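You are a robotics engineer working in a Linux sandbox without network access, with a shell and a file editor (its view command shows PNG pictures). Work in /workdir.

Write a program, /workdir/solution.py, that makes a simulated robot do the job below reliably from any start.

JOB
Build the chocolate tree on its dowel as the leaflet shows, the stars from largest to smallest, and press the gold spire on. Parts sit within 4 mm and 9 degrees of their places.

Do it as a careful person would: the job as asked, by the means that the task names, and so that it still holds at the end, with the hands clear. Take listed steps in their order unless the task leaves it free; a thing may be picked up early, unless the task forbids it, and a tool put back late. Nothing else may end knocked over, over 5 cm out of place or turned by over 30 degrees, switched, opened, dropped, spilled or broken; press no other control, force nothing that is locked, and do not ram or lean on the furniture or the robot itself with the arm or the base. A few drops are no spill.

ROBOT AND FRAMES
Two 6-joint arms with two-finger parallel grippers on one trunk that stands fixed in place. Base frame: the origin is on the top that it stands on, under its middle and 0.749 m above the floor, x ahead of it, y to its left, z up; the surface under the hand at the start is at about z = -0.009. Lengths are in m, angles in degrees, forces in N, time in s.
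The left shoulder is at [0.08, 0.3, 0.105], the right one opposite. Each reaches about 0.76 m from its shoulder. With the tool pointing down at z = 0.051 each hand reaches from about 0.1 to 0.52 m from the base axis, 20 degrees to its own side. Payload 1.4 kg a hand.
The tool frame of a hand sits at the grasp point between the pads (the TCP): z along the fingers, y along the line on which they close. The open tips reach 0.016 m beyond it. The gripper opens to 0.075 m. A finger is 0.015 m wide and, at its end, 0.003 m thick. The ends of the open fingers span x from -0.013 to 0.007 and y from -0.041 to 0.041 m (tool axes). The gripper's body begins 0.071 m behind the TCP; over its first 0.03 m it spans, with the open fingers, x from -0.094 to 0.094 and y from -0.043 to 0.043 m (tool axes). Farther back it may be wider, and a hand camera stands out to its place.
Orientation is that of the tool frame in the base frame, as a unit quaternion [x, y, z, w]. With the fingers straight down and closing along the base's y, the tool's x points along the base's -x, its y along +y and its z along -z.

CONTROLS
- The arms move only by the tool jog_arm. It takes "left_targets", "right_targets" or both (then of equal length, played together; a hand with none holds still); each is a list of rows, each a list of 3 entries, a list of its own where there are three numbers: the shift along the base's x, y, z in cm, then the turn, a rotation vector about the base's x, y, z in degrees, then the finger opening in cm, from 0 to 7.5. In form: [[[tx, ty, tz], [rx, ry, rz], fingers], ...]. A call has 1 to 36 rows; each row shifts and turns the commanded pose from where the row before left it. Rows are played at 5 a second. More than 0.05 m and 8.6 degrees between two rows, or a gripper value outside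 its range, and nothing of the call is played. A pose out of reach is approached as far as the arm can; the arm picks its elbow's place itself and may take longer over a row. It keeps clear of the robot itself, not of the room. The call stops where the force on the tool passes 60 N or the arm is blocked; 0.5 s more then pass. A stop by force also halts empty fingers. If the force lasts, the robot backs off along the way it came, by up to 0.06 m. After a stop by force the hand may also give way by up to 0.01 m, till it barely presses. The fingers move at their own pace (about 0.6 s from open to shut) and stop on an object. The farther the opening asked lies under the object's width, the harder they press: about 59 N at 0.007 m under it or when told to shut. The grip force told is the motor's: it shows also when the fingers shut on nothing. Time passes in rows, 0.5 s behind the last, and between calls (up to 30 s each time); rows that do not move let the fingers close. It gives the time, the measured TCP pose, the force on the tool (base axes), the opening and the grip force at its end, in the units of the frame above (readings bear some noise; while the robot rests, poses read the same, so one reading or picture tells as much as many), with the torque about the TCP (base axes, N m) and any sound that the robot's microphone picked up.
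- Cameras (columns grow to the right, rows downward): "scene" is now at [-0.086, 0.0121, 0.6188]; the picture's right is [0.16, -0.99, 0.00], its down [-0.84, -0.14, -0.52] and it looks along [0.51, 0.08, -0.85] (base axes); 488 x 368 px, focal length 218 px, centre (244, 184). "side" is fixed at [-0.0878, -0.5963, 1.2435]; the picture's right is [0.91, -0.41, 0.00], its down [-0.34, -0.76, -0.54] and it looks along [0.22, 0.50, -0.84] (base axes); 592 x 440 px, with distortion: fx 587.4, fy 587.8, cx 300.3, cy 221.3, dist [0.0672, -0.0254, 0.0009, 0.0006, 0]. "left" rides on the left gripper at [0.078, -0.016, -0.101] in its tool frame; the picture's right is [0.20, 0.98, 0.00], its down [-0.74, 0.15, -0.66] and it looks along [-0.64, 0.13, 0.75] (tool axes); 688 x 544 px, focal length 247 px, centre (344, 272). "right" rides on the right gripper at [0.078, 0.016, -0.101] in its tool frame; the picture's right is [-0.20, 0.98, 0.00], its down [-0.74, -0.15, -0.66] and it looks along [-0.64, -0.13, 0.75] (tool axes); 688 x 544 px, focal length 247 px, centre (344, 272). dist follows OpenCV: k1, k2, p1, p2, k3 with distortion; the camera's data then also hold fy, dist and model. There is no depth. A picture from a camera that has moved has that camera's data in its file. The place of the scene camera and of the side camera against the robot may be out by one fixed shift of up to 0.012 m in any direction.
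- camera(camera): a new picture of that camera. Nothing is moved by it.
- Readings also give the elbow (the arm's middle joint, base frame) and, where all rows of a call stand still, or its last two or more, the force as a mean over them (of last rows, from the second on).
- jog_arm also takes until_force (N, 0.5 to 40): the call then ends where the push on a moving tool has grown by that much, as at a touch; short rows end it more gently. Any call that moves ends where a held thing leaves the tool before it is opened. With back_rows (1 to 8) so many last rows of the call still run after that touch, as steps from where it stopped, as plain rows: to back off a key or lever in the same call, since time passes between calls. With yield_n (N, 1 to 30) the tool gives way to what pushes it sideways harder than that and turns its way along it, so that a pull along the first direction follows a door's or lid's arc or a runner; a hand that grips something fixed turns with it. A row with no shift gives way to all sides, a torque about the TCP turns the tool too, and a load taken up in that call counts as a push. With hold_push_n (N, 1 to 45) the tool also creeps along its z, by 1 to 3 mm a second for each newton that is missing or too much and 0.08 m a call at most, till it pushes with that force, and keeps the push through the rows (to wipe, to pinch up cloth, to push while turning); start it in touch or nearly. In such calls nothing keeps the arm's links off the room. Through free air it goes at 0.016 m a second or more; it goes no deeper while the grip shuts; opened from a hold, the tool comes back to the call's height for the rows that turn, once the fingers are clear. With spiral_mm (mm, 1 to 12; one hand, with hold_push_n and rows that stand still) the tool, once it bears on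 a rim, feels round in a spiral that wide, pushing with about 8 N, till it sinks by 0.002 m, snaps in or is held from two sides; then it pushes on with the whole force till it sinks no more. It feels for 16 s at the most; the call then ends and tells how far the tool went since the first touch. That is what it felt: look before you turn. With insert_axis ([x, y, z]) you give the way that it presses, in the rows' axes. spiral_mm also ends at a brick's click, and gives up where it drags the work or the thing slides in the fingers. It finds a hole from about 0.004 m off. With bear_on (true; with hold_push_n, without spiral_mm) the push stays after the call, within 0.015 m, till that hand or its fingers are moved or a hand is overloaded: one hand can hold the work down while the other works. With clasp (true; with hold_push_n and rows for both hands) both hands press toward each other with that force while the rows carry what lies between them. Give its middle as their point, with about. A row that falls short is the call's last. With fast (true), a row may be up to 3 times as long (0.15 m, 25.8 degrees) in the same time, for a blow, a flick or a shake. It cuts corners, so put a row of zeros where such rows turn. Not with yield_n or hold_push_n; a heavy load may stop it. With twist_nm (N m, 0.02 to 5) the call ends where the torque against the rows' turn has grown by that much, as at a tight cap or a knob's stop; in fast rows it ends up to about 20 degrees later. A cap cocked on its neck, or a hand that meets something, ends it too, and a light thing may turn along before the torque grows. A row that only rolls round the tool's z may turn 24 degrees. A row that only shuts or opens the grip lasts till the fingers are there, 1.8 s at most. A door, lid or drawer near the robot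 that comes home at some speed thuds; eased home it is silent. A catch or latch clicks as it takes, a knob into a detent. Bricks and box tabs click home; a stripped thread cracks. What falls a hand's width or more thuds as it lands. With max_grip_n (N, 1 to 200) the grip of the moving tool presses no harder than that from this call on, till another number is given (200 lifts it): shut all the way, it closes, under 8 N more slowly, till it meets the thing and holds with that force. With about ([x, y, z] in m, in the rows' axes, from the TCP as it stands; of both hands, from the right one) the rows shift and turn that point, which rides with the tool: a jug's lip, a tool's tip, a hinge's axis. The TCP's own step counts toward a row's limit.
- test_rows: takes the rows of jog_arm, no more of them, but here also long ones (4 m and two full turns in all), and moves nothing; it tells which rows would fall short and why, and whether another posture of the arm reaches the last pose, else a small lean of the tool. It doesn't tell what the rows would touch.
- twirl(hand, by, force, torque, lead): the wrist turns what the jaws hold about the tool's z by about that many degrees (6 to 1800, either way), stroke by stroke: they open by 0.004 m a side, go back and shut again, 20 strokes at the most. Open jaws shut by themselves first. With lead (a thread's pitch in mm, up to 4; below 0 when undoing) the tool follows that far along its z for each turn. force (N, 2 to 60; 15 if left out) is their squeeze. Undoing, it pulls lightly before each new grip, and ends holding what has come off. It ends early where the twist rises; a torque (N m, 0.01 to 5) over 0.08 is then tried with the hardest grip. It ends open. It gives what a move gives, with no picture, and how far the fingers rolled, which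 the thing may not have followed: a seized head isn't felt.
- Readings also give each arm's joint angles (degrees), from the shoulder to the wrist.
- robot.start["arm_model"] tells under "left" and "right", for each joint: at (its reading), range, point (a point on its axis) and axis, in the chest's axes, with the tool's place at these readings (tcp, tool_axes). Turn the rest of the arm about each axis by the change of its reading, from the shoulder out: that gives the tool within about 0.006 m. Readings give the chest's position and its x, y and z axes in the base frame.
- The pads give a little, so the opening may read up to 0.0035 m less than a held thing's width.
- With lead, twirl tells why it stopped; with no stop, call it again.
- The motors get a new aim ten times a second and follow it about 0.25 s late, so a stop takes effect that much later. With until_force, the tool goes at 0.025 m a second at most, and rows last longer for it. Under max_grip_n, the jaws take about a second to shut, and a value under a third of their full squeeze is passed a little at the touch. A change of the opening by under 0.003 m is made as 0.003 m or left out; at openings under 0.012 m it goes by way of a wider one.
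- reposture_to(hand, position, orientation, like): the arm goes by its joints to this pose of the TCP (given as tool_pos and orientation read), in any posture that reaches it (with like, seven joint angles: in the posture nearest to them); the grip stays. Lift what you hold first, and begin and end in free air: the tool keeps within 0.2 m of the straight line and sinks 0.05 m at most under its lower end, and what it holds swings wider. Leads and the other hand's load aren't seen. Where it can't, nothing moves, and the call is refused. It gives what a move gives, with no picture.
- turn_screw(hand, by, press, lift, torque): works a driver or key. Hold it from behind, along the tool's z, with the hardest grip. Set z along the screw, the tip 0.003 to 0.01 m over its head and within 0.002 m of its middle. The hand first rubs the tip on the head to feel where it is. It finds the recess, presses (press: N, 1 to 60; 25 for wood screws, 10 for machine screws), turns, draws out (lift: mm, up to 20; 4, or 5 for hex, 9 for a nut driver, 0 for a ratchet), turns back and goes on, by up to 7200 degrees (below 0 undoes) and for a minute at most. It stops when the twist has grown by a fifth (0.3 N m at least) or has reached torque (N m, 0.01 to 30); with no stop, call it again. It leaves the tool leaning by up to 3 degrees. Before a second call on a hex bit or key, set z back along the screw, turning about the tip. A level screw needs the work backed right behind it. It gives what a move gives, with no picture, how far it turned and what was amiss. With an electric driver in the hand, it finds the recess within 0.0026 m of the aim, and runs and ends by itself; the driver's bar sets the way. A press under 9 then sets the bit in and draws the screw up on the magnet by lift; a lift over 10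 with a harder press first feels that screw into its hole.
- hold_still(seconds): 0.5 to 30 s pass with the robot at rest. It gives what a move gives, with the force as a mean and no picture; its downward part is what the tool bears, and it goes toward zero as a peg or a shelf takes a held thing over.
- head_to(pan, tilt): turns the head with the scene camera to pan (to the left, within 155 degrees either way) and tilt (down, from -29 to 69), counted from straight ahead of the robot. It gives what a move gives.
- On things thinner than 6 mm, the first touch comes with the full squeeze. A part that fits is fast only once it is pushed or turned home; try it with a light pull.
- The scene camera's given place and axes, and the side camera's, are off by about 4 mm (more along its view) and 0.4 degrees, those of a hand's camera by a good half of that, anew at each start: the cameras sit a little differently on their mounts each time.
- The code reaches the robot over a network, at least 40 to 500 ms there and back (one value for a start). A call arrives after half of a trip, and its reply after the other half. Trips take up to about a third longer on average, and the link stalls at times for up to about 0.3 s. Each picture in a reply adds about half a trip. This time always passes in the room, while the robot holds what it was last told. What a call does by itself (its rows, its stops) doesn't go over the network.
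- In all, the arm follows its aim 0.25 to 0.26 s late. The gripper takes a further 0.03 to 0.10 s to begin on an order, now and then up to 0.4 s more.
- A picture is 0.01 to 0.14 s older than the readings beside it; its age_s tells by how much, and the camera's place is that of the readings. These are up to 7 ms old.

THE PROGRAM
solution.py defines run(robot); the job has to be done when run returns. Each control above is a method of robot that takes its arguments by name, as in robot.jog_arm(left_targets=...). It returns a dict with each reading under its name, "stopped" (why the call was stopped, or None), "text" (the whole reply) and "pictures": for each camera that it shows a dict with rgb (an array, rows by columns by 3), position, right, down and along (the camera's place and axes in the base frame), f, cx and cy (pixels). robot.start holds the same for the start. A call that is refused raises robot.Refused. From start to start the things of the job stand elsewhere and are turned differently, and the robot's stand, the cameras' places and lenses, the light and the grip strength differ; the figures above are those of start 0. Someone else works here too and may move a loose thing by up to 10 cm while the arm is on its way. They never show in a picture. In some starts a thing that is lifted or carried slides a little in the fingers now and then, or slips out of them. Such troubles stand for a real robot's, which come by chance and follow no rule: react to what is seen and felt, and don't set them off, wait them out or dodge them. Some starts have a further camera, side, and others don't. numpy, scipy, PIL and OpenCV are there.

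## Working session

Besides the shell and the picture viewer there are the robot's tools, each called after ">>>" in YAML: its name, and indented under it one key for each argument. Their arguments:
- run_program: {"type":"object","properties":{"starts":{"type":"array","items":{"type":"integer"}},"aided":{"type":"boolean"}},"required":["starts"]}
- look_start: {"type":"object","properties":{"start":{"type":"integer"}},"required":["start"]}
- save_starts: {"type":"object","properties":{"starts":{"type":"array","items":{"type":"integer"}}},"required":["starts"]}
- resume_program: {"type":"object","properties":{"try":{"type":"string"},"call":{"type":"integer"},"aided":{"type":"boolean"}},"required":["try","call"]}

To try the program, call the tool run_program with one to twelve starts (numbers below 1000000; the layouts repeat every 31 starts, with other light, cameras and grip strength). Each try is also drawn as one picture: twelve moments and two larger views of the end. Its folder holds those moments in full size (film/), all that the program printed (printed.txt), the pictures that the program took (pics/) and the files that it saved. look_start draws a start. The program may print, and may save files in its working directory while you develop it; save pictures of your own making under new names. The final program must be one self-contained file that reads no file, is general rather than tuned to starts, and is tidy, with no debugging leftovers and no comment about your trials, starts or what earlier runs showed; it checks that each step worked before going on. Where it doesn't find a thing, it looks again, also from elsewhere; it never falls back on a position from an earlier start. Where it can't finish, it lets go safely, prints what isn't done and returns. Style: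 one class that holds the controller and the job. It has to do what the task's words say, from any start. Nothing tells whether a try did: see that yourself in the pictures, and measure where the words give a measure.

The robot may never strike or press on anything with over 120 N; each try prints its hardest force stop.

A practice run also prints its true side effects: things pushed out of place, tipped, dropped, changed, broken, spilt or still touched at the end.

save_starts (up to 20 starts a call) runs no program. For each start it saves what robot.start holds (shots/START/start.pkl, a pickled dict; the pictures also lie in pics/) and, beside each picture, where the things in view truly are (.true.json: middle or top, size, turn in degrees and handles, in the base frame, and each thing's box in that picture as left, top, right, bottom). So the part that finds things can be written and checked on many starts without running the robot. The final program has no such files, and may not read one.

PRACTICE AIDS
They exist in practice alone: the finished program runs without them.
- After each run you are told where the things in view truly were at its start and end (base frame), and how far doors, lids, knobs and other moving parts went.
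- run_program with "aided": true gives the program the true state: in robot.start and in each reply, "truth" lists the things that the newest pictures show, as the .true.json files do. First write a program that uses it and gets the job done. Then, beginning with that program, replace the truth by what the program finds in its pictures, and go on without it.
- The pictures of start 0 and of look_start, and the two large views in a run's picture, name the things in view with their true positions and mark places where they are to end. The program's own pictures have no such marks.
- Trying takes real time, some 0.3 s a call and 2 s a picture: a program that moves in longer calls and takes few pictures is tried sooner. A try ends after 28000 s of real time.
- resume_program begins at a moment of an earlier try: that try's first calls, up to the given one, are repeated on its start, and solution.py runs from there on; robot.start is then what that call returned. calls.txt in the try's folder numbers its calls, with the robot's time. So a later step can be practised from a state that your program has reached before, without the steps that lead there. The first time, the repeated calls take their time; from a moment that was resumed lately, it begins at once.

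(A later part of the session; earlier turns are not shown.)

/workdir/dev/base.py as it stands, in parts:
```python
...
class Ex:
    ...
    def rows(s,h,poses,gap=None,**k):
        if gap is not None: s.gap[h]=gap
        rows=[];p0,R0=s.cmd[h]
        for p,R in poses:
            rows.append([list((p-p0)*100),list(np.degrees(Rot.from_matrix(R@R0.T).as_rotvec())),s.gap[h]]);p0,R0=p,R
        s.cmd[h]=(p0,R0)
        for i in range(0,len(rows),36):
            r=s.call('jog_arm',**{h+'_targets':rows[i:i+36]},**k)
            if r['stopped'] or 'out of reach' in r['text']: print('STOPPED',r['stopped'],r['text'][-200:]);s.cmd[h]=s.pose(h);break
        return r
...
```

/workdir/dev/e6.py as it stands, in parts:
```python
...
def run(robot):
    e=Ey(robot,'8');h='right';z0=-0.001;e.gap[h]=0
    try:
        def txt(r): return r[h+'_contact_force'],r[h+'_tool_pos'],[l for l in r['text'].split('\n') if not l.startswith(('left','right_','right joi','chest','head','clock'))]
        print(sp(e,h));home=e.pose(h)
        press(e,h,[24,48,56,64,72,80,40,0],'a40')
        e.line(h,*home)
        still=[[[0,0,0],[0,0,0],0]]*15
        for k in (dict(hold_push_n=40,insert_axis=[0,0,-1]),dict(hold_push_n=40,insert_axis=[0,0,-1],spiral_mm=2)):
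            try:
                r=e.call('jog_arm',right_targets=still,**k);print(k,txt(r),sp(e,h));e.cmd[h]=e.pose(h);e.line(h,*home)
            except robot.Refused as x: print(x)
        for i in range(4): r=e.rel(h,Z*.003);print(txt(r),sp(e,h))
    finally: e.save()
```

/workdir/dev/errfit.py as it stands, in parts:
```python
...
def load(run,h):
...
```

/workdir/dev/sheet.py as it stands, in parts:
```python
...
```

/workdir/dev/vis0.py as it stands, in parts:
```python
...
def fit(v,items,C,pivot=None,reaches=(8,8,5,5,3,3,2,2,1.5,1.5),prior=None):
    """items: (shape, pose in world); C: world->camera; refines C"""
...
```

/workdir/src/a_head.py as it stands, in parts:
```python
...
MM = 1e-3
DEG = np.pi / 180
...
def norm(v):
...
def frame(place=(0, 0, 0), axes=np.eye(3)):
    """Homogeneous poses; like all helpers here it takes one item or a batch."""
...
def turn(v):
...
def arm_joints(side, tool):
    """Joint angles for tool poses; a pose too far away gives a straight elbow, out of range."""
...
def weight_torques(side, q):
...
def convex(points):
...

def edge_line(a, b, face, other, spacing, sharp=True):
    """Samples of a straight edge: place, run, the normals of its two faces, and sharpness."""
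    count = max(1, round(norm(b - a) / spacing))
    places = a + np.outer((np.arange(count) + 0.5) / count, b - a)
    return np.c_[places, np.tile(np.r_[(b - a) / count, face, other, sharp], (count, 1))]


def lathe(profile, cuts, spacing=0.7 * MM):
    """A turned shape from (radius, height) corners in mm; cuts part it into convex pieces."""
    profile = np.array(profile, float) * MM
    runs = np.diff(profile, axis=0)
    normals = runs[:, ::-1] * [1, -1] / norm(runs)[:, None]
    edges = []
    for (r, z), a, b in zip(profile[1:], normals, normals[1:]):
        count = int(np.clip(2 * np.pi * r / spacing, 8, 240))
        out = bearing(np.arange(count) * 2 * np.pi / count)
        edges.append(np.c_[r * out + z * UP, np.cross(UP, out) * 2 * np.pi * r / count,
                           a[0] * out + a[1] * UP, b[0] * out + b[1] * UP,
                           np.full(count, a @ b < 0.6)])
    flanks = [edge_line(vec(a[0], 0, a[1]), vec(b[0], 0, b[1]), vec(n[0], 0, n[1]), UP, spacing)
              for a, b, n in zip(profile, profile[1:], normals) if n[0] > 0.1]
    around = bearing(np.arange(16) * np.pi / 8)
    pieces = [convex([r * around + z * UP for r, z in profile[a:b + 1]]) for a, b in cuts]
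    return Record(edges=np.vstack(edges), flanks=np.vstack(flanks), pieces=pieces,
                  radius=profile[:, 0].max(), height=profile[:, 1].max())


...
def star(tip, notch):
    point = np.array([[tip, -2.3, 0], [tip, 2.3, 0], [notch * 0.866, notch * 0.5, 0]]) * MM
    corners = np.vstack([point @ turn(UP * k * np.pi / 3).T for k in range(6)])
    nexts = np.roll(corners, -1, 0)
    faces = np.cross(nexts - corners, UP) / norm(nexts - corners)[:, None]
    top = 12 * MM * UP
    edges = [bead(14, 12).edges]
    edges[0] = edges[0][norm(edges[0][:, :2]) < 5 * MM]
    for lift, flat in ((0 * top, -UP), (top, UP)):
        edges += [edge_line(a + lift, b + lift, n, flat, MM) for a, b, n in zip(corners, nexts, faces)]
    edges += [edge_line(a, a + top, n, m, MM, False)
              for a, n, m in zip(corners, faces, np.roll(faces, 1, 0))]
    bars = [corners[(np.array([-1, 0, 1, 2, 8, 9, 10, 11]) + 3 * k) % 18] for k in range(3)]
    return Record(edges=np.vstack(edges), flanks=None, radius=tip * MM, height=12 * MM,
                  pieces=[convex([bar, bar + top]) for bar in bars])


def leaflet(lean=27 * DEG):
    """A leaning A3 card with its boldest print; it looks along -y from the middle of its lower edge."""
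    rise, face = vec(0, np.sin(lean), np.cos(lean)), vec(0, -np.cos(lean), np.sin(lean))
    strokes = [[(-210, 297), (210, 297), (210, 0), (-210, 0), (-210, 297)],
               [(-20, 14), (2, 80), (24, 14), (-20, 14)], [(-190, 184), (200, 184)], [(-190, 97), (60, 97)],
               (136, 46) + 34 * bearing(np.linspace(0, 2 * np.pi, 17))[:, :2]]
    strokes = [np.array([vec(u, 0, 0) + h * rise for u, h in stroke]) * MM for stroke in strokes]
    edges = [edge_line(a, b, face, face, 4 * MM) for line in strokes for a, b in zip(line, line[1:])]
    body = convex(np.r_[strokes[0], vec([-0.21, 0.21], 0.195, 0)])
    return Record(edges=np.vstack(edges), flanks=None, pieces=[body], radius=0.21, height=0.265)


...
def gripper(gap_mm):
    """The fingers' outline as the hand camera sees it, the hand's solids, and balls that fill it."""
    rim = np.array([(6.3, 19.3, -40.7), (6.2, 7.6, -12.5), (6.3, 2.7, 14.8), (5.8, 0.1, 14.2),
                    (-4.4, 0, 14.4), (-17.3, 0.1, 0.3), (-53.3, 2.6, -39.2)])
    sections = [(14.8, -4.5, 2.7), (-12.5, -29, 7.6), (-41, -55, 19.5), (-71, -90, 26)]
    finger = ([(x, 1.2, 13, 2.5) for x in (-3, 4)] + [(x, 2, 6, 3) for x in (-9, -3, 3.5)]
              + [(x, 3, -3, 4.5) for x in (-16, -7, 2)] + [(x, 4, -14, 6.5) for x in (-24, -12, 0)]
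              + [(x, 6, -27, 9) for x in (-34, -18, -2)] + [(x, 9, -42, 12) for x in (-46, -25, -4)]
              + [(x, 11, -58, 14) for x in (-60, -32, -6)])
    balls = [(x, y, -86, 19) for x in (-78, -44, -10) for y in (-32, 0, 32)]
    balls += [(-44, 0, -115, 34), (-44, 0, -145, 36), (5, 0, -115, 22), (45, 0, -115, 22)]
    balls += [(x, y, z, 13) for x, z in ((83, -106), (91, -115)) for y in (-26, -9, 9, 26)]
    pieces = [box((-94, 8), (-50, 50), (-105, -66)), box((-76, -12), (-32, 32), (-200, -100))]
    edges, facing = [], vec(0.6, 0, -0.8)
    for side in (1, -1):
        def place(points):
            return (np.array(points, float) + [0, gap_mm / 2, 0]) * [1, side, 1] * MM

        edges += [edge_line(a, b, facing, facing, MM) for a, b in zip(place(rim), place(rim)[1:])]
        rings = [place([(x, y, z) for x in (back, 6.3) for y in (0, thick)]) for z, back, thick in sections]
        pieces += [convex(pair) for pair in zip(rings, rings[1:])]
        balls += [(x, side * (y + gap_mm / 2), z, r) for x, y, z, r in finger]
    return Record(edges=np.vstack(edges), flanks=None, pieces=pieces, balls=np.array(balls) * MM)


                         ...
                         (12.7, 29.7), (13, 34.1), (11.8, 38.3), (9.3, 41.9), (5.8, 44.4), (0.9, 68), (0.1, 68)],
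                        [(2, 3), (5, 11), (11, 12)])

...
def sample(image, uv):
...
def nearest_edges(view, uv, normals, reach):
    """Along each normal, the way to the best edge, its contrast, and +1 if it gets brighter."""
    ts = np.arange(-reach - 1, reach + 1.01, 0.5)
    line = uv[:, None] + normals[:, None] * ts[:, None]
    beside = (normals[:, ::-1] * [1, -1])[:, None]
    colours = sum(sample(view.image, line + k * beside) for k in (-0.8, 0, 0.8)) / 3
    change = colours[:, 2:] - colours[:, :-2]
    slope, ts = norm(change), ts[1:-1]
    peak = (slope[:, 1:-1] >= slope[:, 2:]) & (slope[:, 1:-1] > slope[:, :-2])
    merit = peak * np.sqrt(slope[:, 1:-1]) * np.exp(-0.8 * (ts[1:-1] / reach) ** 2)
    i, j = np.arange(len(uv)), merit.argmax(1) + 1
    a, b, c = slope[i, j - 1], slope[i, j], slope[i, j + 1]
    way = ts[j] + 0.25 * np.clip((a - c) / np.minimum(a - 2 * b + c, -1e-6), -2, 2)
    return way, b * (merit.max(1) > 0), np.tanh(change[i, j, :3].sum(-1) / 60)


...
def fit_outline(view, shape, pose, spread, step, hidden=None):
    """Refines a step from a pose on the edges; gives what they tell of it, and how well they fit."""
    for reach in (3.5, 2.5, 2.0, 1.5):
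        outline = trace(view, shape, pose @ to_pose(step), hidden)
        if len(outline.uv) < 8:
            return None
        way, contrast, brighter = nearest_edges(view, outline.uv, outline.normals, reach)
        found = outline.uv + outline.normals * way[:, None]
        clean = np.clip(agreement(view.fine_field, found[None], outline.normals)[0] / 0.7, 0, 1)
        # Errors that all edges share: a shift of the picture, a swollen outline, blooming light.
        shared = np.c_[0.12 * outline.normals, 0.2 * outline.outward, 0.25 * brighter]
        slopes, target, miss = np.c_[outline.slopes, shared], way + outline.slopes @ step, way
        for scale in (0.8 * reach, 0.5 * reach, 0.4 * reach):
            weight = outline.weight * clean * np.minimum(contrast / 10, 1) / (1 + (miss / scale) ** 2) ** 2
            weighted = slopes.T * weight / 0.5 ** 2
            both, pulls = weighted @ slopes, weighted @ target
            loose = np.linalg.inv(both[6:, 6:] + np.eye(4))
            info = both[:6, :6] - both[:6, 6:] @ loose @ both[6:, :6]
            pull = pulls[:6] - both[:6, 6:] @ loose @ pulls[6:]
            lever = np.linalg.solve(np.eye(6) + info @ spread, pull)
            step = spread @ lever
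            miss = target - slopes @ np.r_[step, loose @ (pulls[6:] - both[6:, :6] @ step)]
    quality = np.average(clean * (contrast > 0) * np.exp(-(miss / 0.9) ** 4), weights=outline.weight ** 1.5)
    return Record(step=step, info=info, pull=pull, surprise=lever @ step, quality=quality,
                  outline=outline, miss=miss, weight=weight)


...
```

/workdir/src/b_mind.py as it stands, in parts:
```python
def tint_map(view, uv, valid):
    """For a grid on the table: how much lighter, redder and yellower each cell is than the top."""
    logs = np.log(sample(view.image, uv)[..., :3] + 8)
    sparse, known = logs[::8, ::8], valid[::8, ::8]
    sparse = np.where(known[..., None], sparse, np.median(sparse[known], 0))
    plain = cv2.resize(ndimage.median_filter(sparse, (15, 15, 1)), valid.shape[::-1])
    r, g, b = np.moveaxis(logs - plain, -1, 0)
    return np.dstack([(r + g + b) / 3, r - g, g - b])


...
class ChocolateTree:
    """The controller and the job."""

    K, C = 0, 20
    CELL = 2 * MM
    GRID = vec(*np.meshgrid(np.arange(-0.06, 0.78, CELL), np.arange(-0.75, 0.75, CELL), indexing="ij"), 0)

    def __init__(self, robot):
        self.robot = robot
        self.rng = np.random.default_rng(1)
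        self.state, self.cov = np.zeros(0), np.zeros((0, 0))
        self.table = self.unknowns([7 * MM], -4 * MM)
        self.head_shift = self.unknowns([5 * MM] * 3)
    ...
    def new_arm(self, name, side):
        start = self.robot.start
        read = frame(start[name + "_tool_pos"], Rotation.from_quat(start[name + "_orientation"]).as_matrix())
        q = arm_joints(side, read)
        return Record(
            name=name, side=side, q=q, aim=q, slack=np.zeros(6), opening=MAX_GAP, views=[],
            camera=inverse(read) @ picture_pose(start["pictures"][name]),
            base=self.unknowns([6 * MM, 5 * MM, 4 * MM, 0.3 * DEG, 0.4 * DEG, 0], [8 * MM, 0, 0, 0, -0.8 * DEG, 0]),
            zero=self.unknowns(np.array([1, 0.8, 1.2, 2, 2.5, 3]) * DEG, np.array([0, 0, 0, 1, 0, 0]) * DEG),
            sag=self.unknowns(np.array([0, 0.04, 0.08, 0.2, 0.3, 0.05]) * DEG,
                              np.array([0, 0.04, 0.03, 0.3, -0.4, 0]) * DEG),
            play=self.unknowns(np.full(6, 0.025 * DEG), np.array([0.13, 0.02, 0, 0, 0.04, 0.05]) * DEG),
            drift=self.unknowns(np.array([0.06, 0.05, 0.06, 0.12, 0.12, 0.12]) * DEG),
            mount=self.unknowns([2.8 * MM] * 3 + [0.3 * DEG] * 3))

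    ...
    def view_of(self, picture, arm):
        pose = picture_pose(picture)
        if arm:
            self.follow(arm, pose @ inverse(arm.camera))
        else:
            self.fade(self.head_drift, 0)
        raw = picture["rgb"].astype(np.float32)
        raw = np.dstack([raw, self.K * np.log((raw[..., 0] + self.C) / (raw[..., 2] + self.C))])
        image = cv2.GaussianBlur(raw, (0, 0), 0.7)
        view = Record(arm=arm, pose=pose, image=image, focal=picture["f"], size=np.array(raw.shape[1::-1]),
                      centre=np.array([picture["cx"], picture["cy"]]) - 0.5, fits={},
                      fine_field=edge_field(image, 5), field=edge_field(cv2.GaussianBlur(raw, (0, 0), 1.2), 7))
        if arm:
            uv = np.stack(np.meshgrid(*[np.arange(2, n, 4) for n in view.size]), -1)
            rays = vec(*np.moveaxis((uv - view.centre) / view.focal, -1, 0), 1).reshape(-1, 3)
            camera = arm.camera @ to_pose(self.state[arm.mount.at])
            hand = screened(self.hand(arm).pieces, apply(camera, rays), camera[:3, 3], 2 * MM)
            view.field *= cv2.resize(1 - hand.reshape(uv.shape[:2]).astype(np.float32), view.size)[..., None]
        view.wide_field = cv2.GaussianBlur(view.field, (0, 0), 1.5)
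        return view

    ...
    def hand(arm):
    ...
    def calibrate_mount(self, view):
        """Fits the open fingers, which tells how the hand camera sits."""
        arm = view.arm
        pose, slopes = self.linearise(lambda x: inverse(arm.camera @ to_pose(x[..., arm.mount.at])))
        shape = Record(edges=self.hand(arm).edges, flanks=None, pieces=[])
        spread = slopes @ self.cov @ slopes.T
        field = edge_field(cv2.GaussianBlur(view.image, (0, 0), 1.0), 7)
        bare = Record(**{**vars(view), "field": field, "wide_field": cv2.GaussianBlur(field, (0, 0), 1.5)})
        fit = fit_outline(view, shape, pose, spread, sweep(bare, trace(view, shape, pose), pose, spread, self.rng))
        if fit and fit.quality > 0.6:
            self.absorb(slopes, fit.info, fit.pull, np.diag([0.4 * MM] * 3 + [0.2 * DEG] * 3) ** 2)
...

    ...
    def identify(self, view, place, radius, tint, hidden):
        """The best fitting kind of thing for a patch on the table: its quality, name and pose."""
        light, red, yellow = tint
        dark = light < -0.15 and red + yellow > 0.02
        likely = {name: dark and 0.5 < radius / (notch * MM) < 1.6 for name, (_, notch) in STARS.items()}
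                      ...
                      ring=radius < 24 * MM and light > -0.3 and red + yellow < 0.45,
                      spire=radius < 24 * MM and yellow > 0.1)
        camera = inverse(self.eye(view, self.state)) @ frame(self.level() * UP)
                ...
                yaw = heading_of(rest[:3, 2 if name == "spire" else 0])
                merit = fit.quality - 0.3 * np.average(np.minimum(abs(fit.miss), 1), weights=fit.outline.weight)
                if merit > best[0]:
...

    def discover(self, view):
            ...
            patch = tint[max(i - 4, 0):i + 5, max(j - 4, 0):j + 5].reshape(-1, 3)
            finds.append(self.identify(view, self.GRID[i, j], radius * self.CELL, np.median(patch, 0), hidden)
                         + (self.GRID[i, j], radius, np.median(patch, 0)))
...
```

```bash
cd /workdir && python - <<'E'
s=open('src/b_mind.py').read()
s=s.replace('''        raw = np.dstack([raw, self.K * np.log((raw[..., 0] + self.C) / (raw[..., 2] + self.C))])
''','').replace("    K, C = 0, 20\n","").replace("np.log(sample(view.image, uv)[..., :3] + 8)","np.log(sample(view.image, uv) + 8)")
s=s.replace("spire=radius < 24 * MM and yellow > 0.1)","spire=radius < 26 * MM and gold > 0.4)").replace("        light, red, yellow = tint\n        dark","        (light, red, yellow), gold = np.median(tint, 0), np.percentile(tint[:, 2], 80)\n        dark")
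s=s.replace("radius * self.CELL, np.median(patch, 0), hidden)","radius * self.CELL, patch, hidden)")
s=s.replace("merit = fit.quality - 0.3 * np.average(np.minimum(abs(fit.miss), 1), weights=fit.outline.weight)","merit = fit.quality - 0.3 * np.average(np.minimum(abs(fit.miss), 1), weights=fit.outline.weight)")
s=s.replace("shape = Record(edges=self.hand(arm).edges, flanks=None, pieces=[])","shape = solid(self.hand(arm).edges, [])")
open('src/b_mind.py','w').write(s)
s=open('src/a_head.py').read()
s=s.replace("np.tanh(change[i, j, :3].sum(-1) / 60)","np.tanh(change[i, j].sum(-1) / 60)")
s=s.replace('''        # Errors that all edges share: a shift of the picture, a swollen outline, blooming light.
        shared = np.c_[0.12 * outline.normals, 0.2 * outline.outward, 0.25 * brighter]
''','''        # Light blooms into the dark. What is left of such errors is shared by all the edges.
        way = way + 0.22 * brighter + 0.1 * outline.outward
        shared = np.c_[0.12 * outline.normals, 0.15 * outline.outward, 0.2 * brighter]
''')
s=s.replace('''weights=outline.weight ** 1.5)
    return Record(step=step, info=info, pull=pull, surprise=lever @ step, quality=quality,''','''weights=outline.weight ** 1.5)
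    return Record(step=step, info=info, pull=pull, surprise=lever @ step, quality=quality + shape.shine,''')
s=s.replace('''def edge_line(''','''def solid(edges, pieces, flanks=None, shine=0.0):
    """A shape; shine is the share of its outline that reflections are expected to spoil."""
    edges = np.vstack(edges)
    return Record(edges=edges, pieces=pieces, flanks=flanks, shine=shine,
                  radius=norm(edges[:, :2]).max(), height=edges[:, 2].max())


def edge_line(''')
s=s.replace("def lathe(profile, cuts, spacing=0.7 * MM):","def lathe(profile, cuts, shine=0.0, spacing=0.7 * MM):")
s=s.replace('''    return Record(edges=np.vstack(edges), flanks=np.vstack(flanks), pieces=pieces,
                  radius=profile[:, 0].max(), height=profile[:, 1].max())''','''    return solid(edges, pieces, np.vstack(flanks), shine)''')
s=s.replace('''    return Record(edges=np.vstack(edges), flanks=None, radius=tip * MM, height=12 * MM,
                  pieces=[convex([bar, bar + top]) for bar in bars])''','''    return solid(edges, [convex([bar, bar + top]) for bar in bars])''')
s=s.replace("    return Record(edges=np.vstack(edges), flanks=None, pieces=[body], radius=0.21, height=0.265)","    return solid(edges, [body])")
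s=s.replace("Record(edges=np.vstack(edges), flanks=None, pieces=pieces, balls=","Record(edges=edges, pieces=pieces, balls=")
s=s.replace("[(2, 3), (5, 11), (11, 12)])","[(2, 3), (5, 11), (11, 12)], shine=0.15)")
open('src/a_head.py','w').write(s)
E
cat > dev/t9.py <<'E'
from common import *
for st in (8,4,11,25):
    log=pickle.load(open(f'/workdir/runs/007_start{st}/log.pkl','rb'));r=log[0][2]
    rd=lambda r,h:frame(r[h+'_tool_pos'],Rotation.from_quat(r[h+'_orientation']).as_matrix())
    C={h:rd(r,h) for h in('left','right')};D={h:[] for h in C}
    for n,k,r in log[1:]:
        for h,sd in(('left',1),('right',-1)):
            if n=='jog_arm' and h+'_targets' in k:
                q0=arm_joints(sd,C[h])
                for t,w,g in k[h+'_targets']: C[h]=frame(C[h][:3,3]+np.array(t)/100,turn(np.array(w)*DEG)@C[h][:3,:3])
                if r['stopped'] or 'out of reach' in r['text']: C[h]=rd(r,h);D[h].append(None);continue
                q=arm_joints(sd,rd(r,h));qc=arm_joints(sd,C[h]);D[h].append(np.array([(qc-q)/DEG,weight_torques(sd,q),np.tanh((qc-q0)/DEG)]))
    for h,d in D.items():
        d=d[:[x is None for x in d+[None]].index(True)]
        if len(d)<10: continue
        d=np.array(d);o=[]
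        for j in range(6):
            A=np.c_[np.ones(len(d)),d[:,1,j],d[:,2,j]];x=np.linalg.lstsq(A,d[:,0,j])[0];o.append('%5.2f%+5.2ft%+5.2fd (%.2f)'%(*x,np.std(d[:,0,j]-A@x)))
        print(st,h[0],len(d),*o)
print(d[:,1].mean(0),d[:,1].std(0))
E
python dev/t9.py; for s in 4 11 25; do python dev/t5.py 007_start$s | grep -o '<[^>]*WRONG[^>]*>\|known [0-9]*\|^foot.*' | uniq | tr '\n' ' '; echo; done
```

```text
8 l 50 -0.24+0.00t+0.06d (0.15)  0.01+0.02t+0.12d (0.18) -1.97+0.35t+0.04d (0.22)  0.11-0.40t+0.16d (0.23) -0.11+0.28t+0.31d (0.21) -0.05+16.54t+0.25d (0.21)
8 r 51 -0.11+0.00t+0.01d (0.19)  0.37-0.01t+0.14d (0.20) -0.90+0.10t+0.14d (0.28)  0.16-0.33t+0.25d (0.23) -0.11-0.08t+0.33d (0.15) -0.10+12.04t+0.33d (0.24)
4 l 50  0.08+0.00t+0.13d (0.19) -0.32+0.04t+0.10d (0.25) -1.13+0.22t+0.12d (0.25)  0.07-0.08t+0.25d (0.18)  0.01+0.82t+0.27d (0.15)  0.19+16.63t+0.31d (0.24)
4 r 52  0.03+0.00t+0.04d (0.16)  0.17-0.00t+0.09d (0.17) -0.96+0.15t+0.06d (0.18) -0.00-0.00t+0.30d (0.19)  0.08+0.08t+0.33d (0.18)  0.05+21.85t+0.35d (0.20)
11 l 51 -0.13+0.00t+0.10d (0.13)  0.26-0.03t+0.10d (0.17) -0.95+0.16t+0.09d (0.23)  0.05-0.19t+0.21d (0.20) -0.08-0.04t+0.26d (0.16) -0.13-9.72t+0.42d (0.19)
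11 r 52  0.06+0.00t-0.02d (0.23)  0.03+0.02t+0.12d (0.21) -0.87+0.14t+0.12d (0.28)  0.04-0.25t+0.19d (0.27)  0.09+0.22t+0.24d (0.21)  0.09+39.43t+0.23d (0.29)
25 l 50  0.05+0.00t+0.06d (0.21) -0.10+0.01t+0.05d (0.22) -2.55+0.42t+0.01d (0.30)  0.21-0.18t+0.36d (0.24)  0.08+1.14t+0.26d (0.23)  0.03-44.23t+0.37d (0.23)
25 r 51 -0.21+0.00t+0.10d (0.20)  0.05-0.03t+0.19d (0.28)  1.72-0.29t+0.13d (0.43) -0.01-0.16t+0.20d (0.33) -0.03+0.70t+0.30d (0.19) -0.17-14.01t+0.42d (0.25)
[ 0.     5.064  5.518  0.462 -0.007  0.   ] [0.    2.798 0.279 0.338 0.127 0.002]
known 2 known 3 known 5 known 8 known 9 <trunk 0.31 WRONG star 4> known 9 known 11 <trunk 0.37 WRONG ring> known 12 known 13 <ring 0.37 WRONG [ 0.13  -0.203]> known 13 <star 2 0.31 WRONG star 1> known 13 known 15 foot [4.8 2.8 2.4]; trunk [6.  3.6 2.1]; star 1 [7.7 0.7 2.2]; ring [2.7 4.7 1.9]; star 2 [2.  3.7 1.9]; ring [4.8 1.5 2. ]; star 3 [0.3 4.9 1.6]; ring [2.9 2.8 2. ]; star 4 [7.5 3.4 2. ]; ring [6.5 1.6 2.2]; star 5 [2.5 5.4 1.8]; ring [7.3 0.1 2.5]; star 6 [3.5 0.4 2.1]; spire [3.7 1.9 0.9] 
known 2 known 5 known 6 known 7 known 8 <trunk 0.37 WRONG ring> known 9 known 10 known 12 known 13 known 14 known 15 foot [-12.8   0.8   2.3]; trunk [-11.8  -1.6   3.1]; star 1 [-12.8  -3.6   3.1]; ring [-11.8   0.6   3.1]; star 2 [-11.2   0.2   3.1]; ring [-12.    1.2   3. ]; star 3 [-9.3  1.8  3.2]; ring [-11.6  -1.5   3. ]; star 4 [-14.5  -1.1   2.9]; ring [-13.4  -1.8   3. ]; star 5 [-8.9  1.2  3.2]; ring [-14.6  -2.8   3.2]; star 6 [-16.   -2.3   3.1]; spire [-12.1  -0.1   2. ] 
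known 2 known 5 known 7 known 8 known 9 <star 5 0.71 WRONG [0.397 0.207]> known 9 known 10 known 11 known 12 known 14 known 15 foot [-10.8  -9.1   0.1]; trunk [-7.5 -6.4 -0.4]; star 1 [-22.9  -4.8  -0. ]; ring [-10.6 -14.3  -0.4]; star 2 [ -6.3 -12.1  -0.6]; ring [-12.9 -14.3  -0.4]; star 3 [ 0.2 -4.2 -0.6]; ring [-15.7  -9.7  -0.3]; star 4 [-16.9 -13.2  -0.4]; ring [-15.5 -15.8  -0.3]; star 5 [-62.8   4.2  -0.6]; ring [-20.8 -10.8   0.1]; star 6 [-11.5  -3.3  -0.3]; spire [-17.3  -7.   -0. ] 
```

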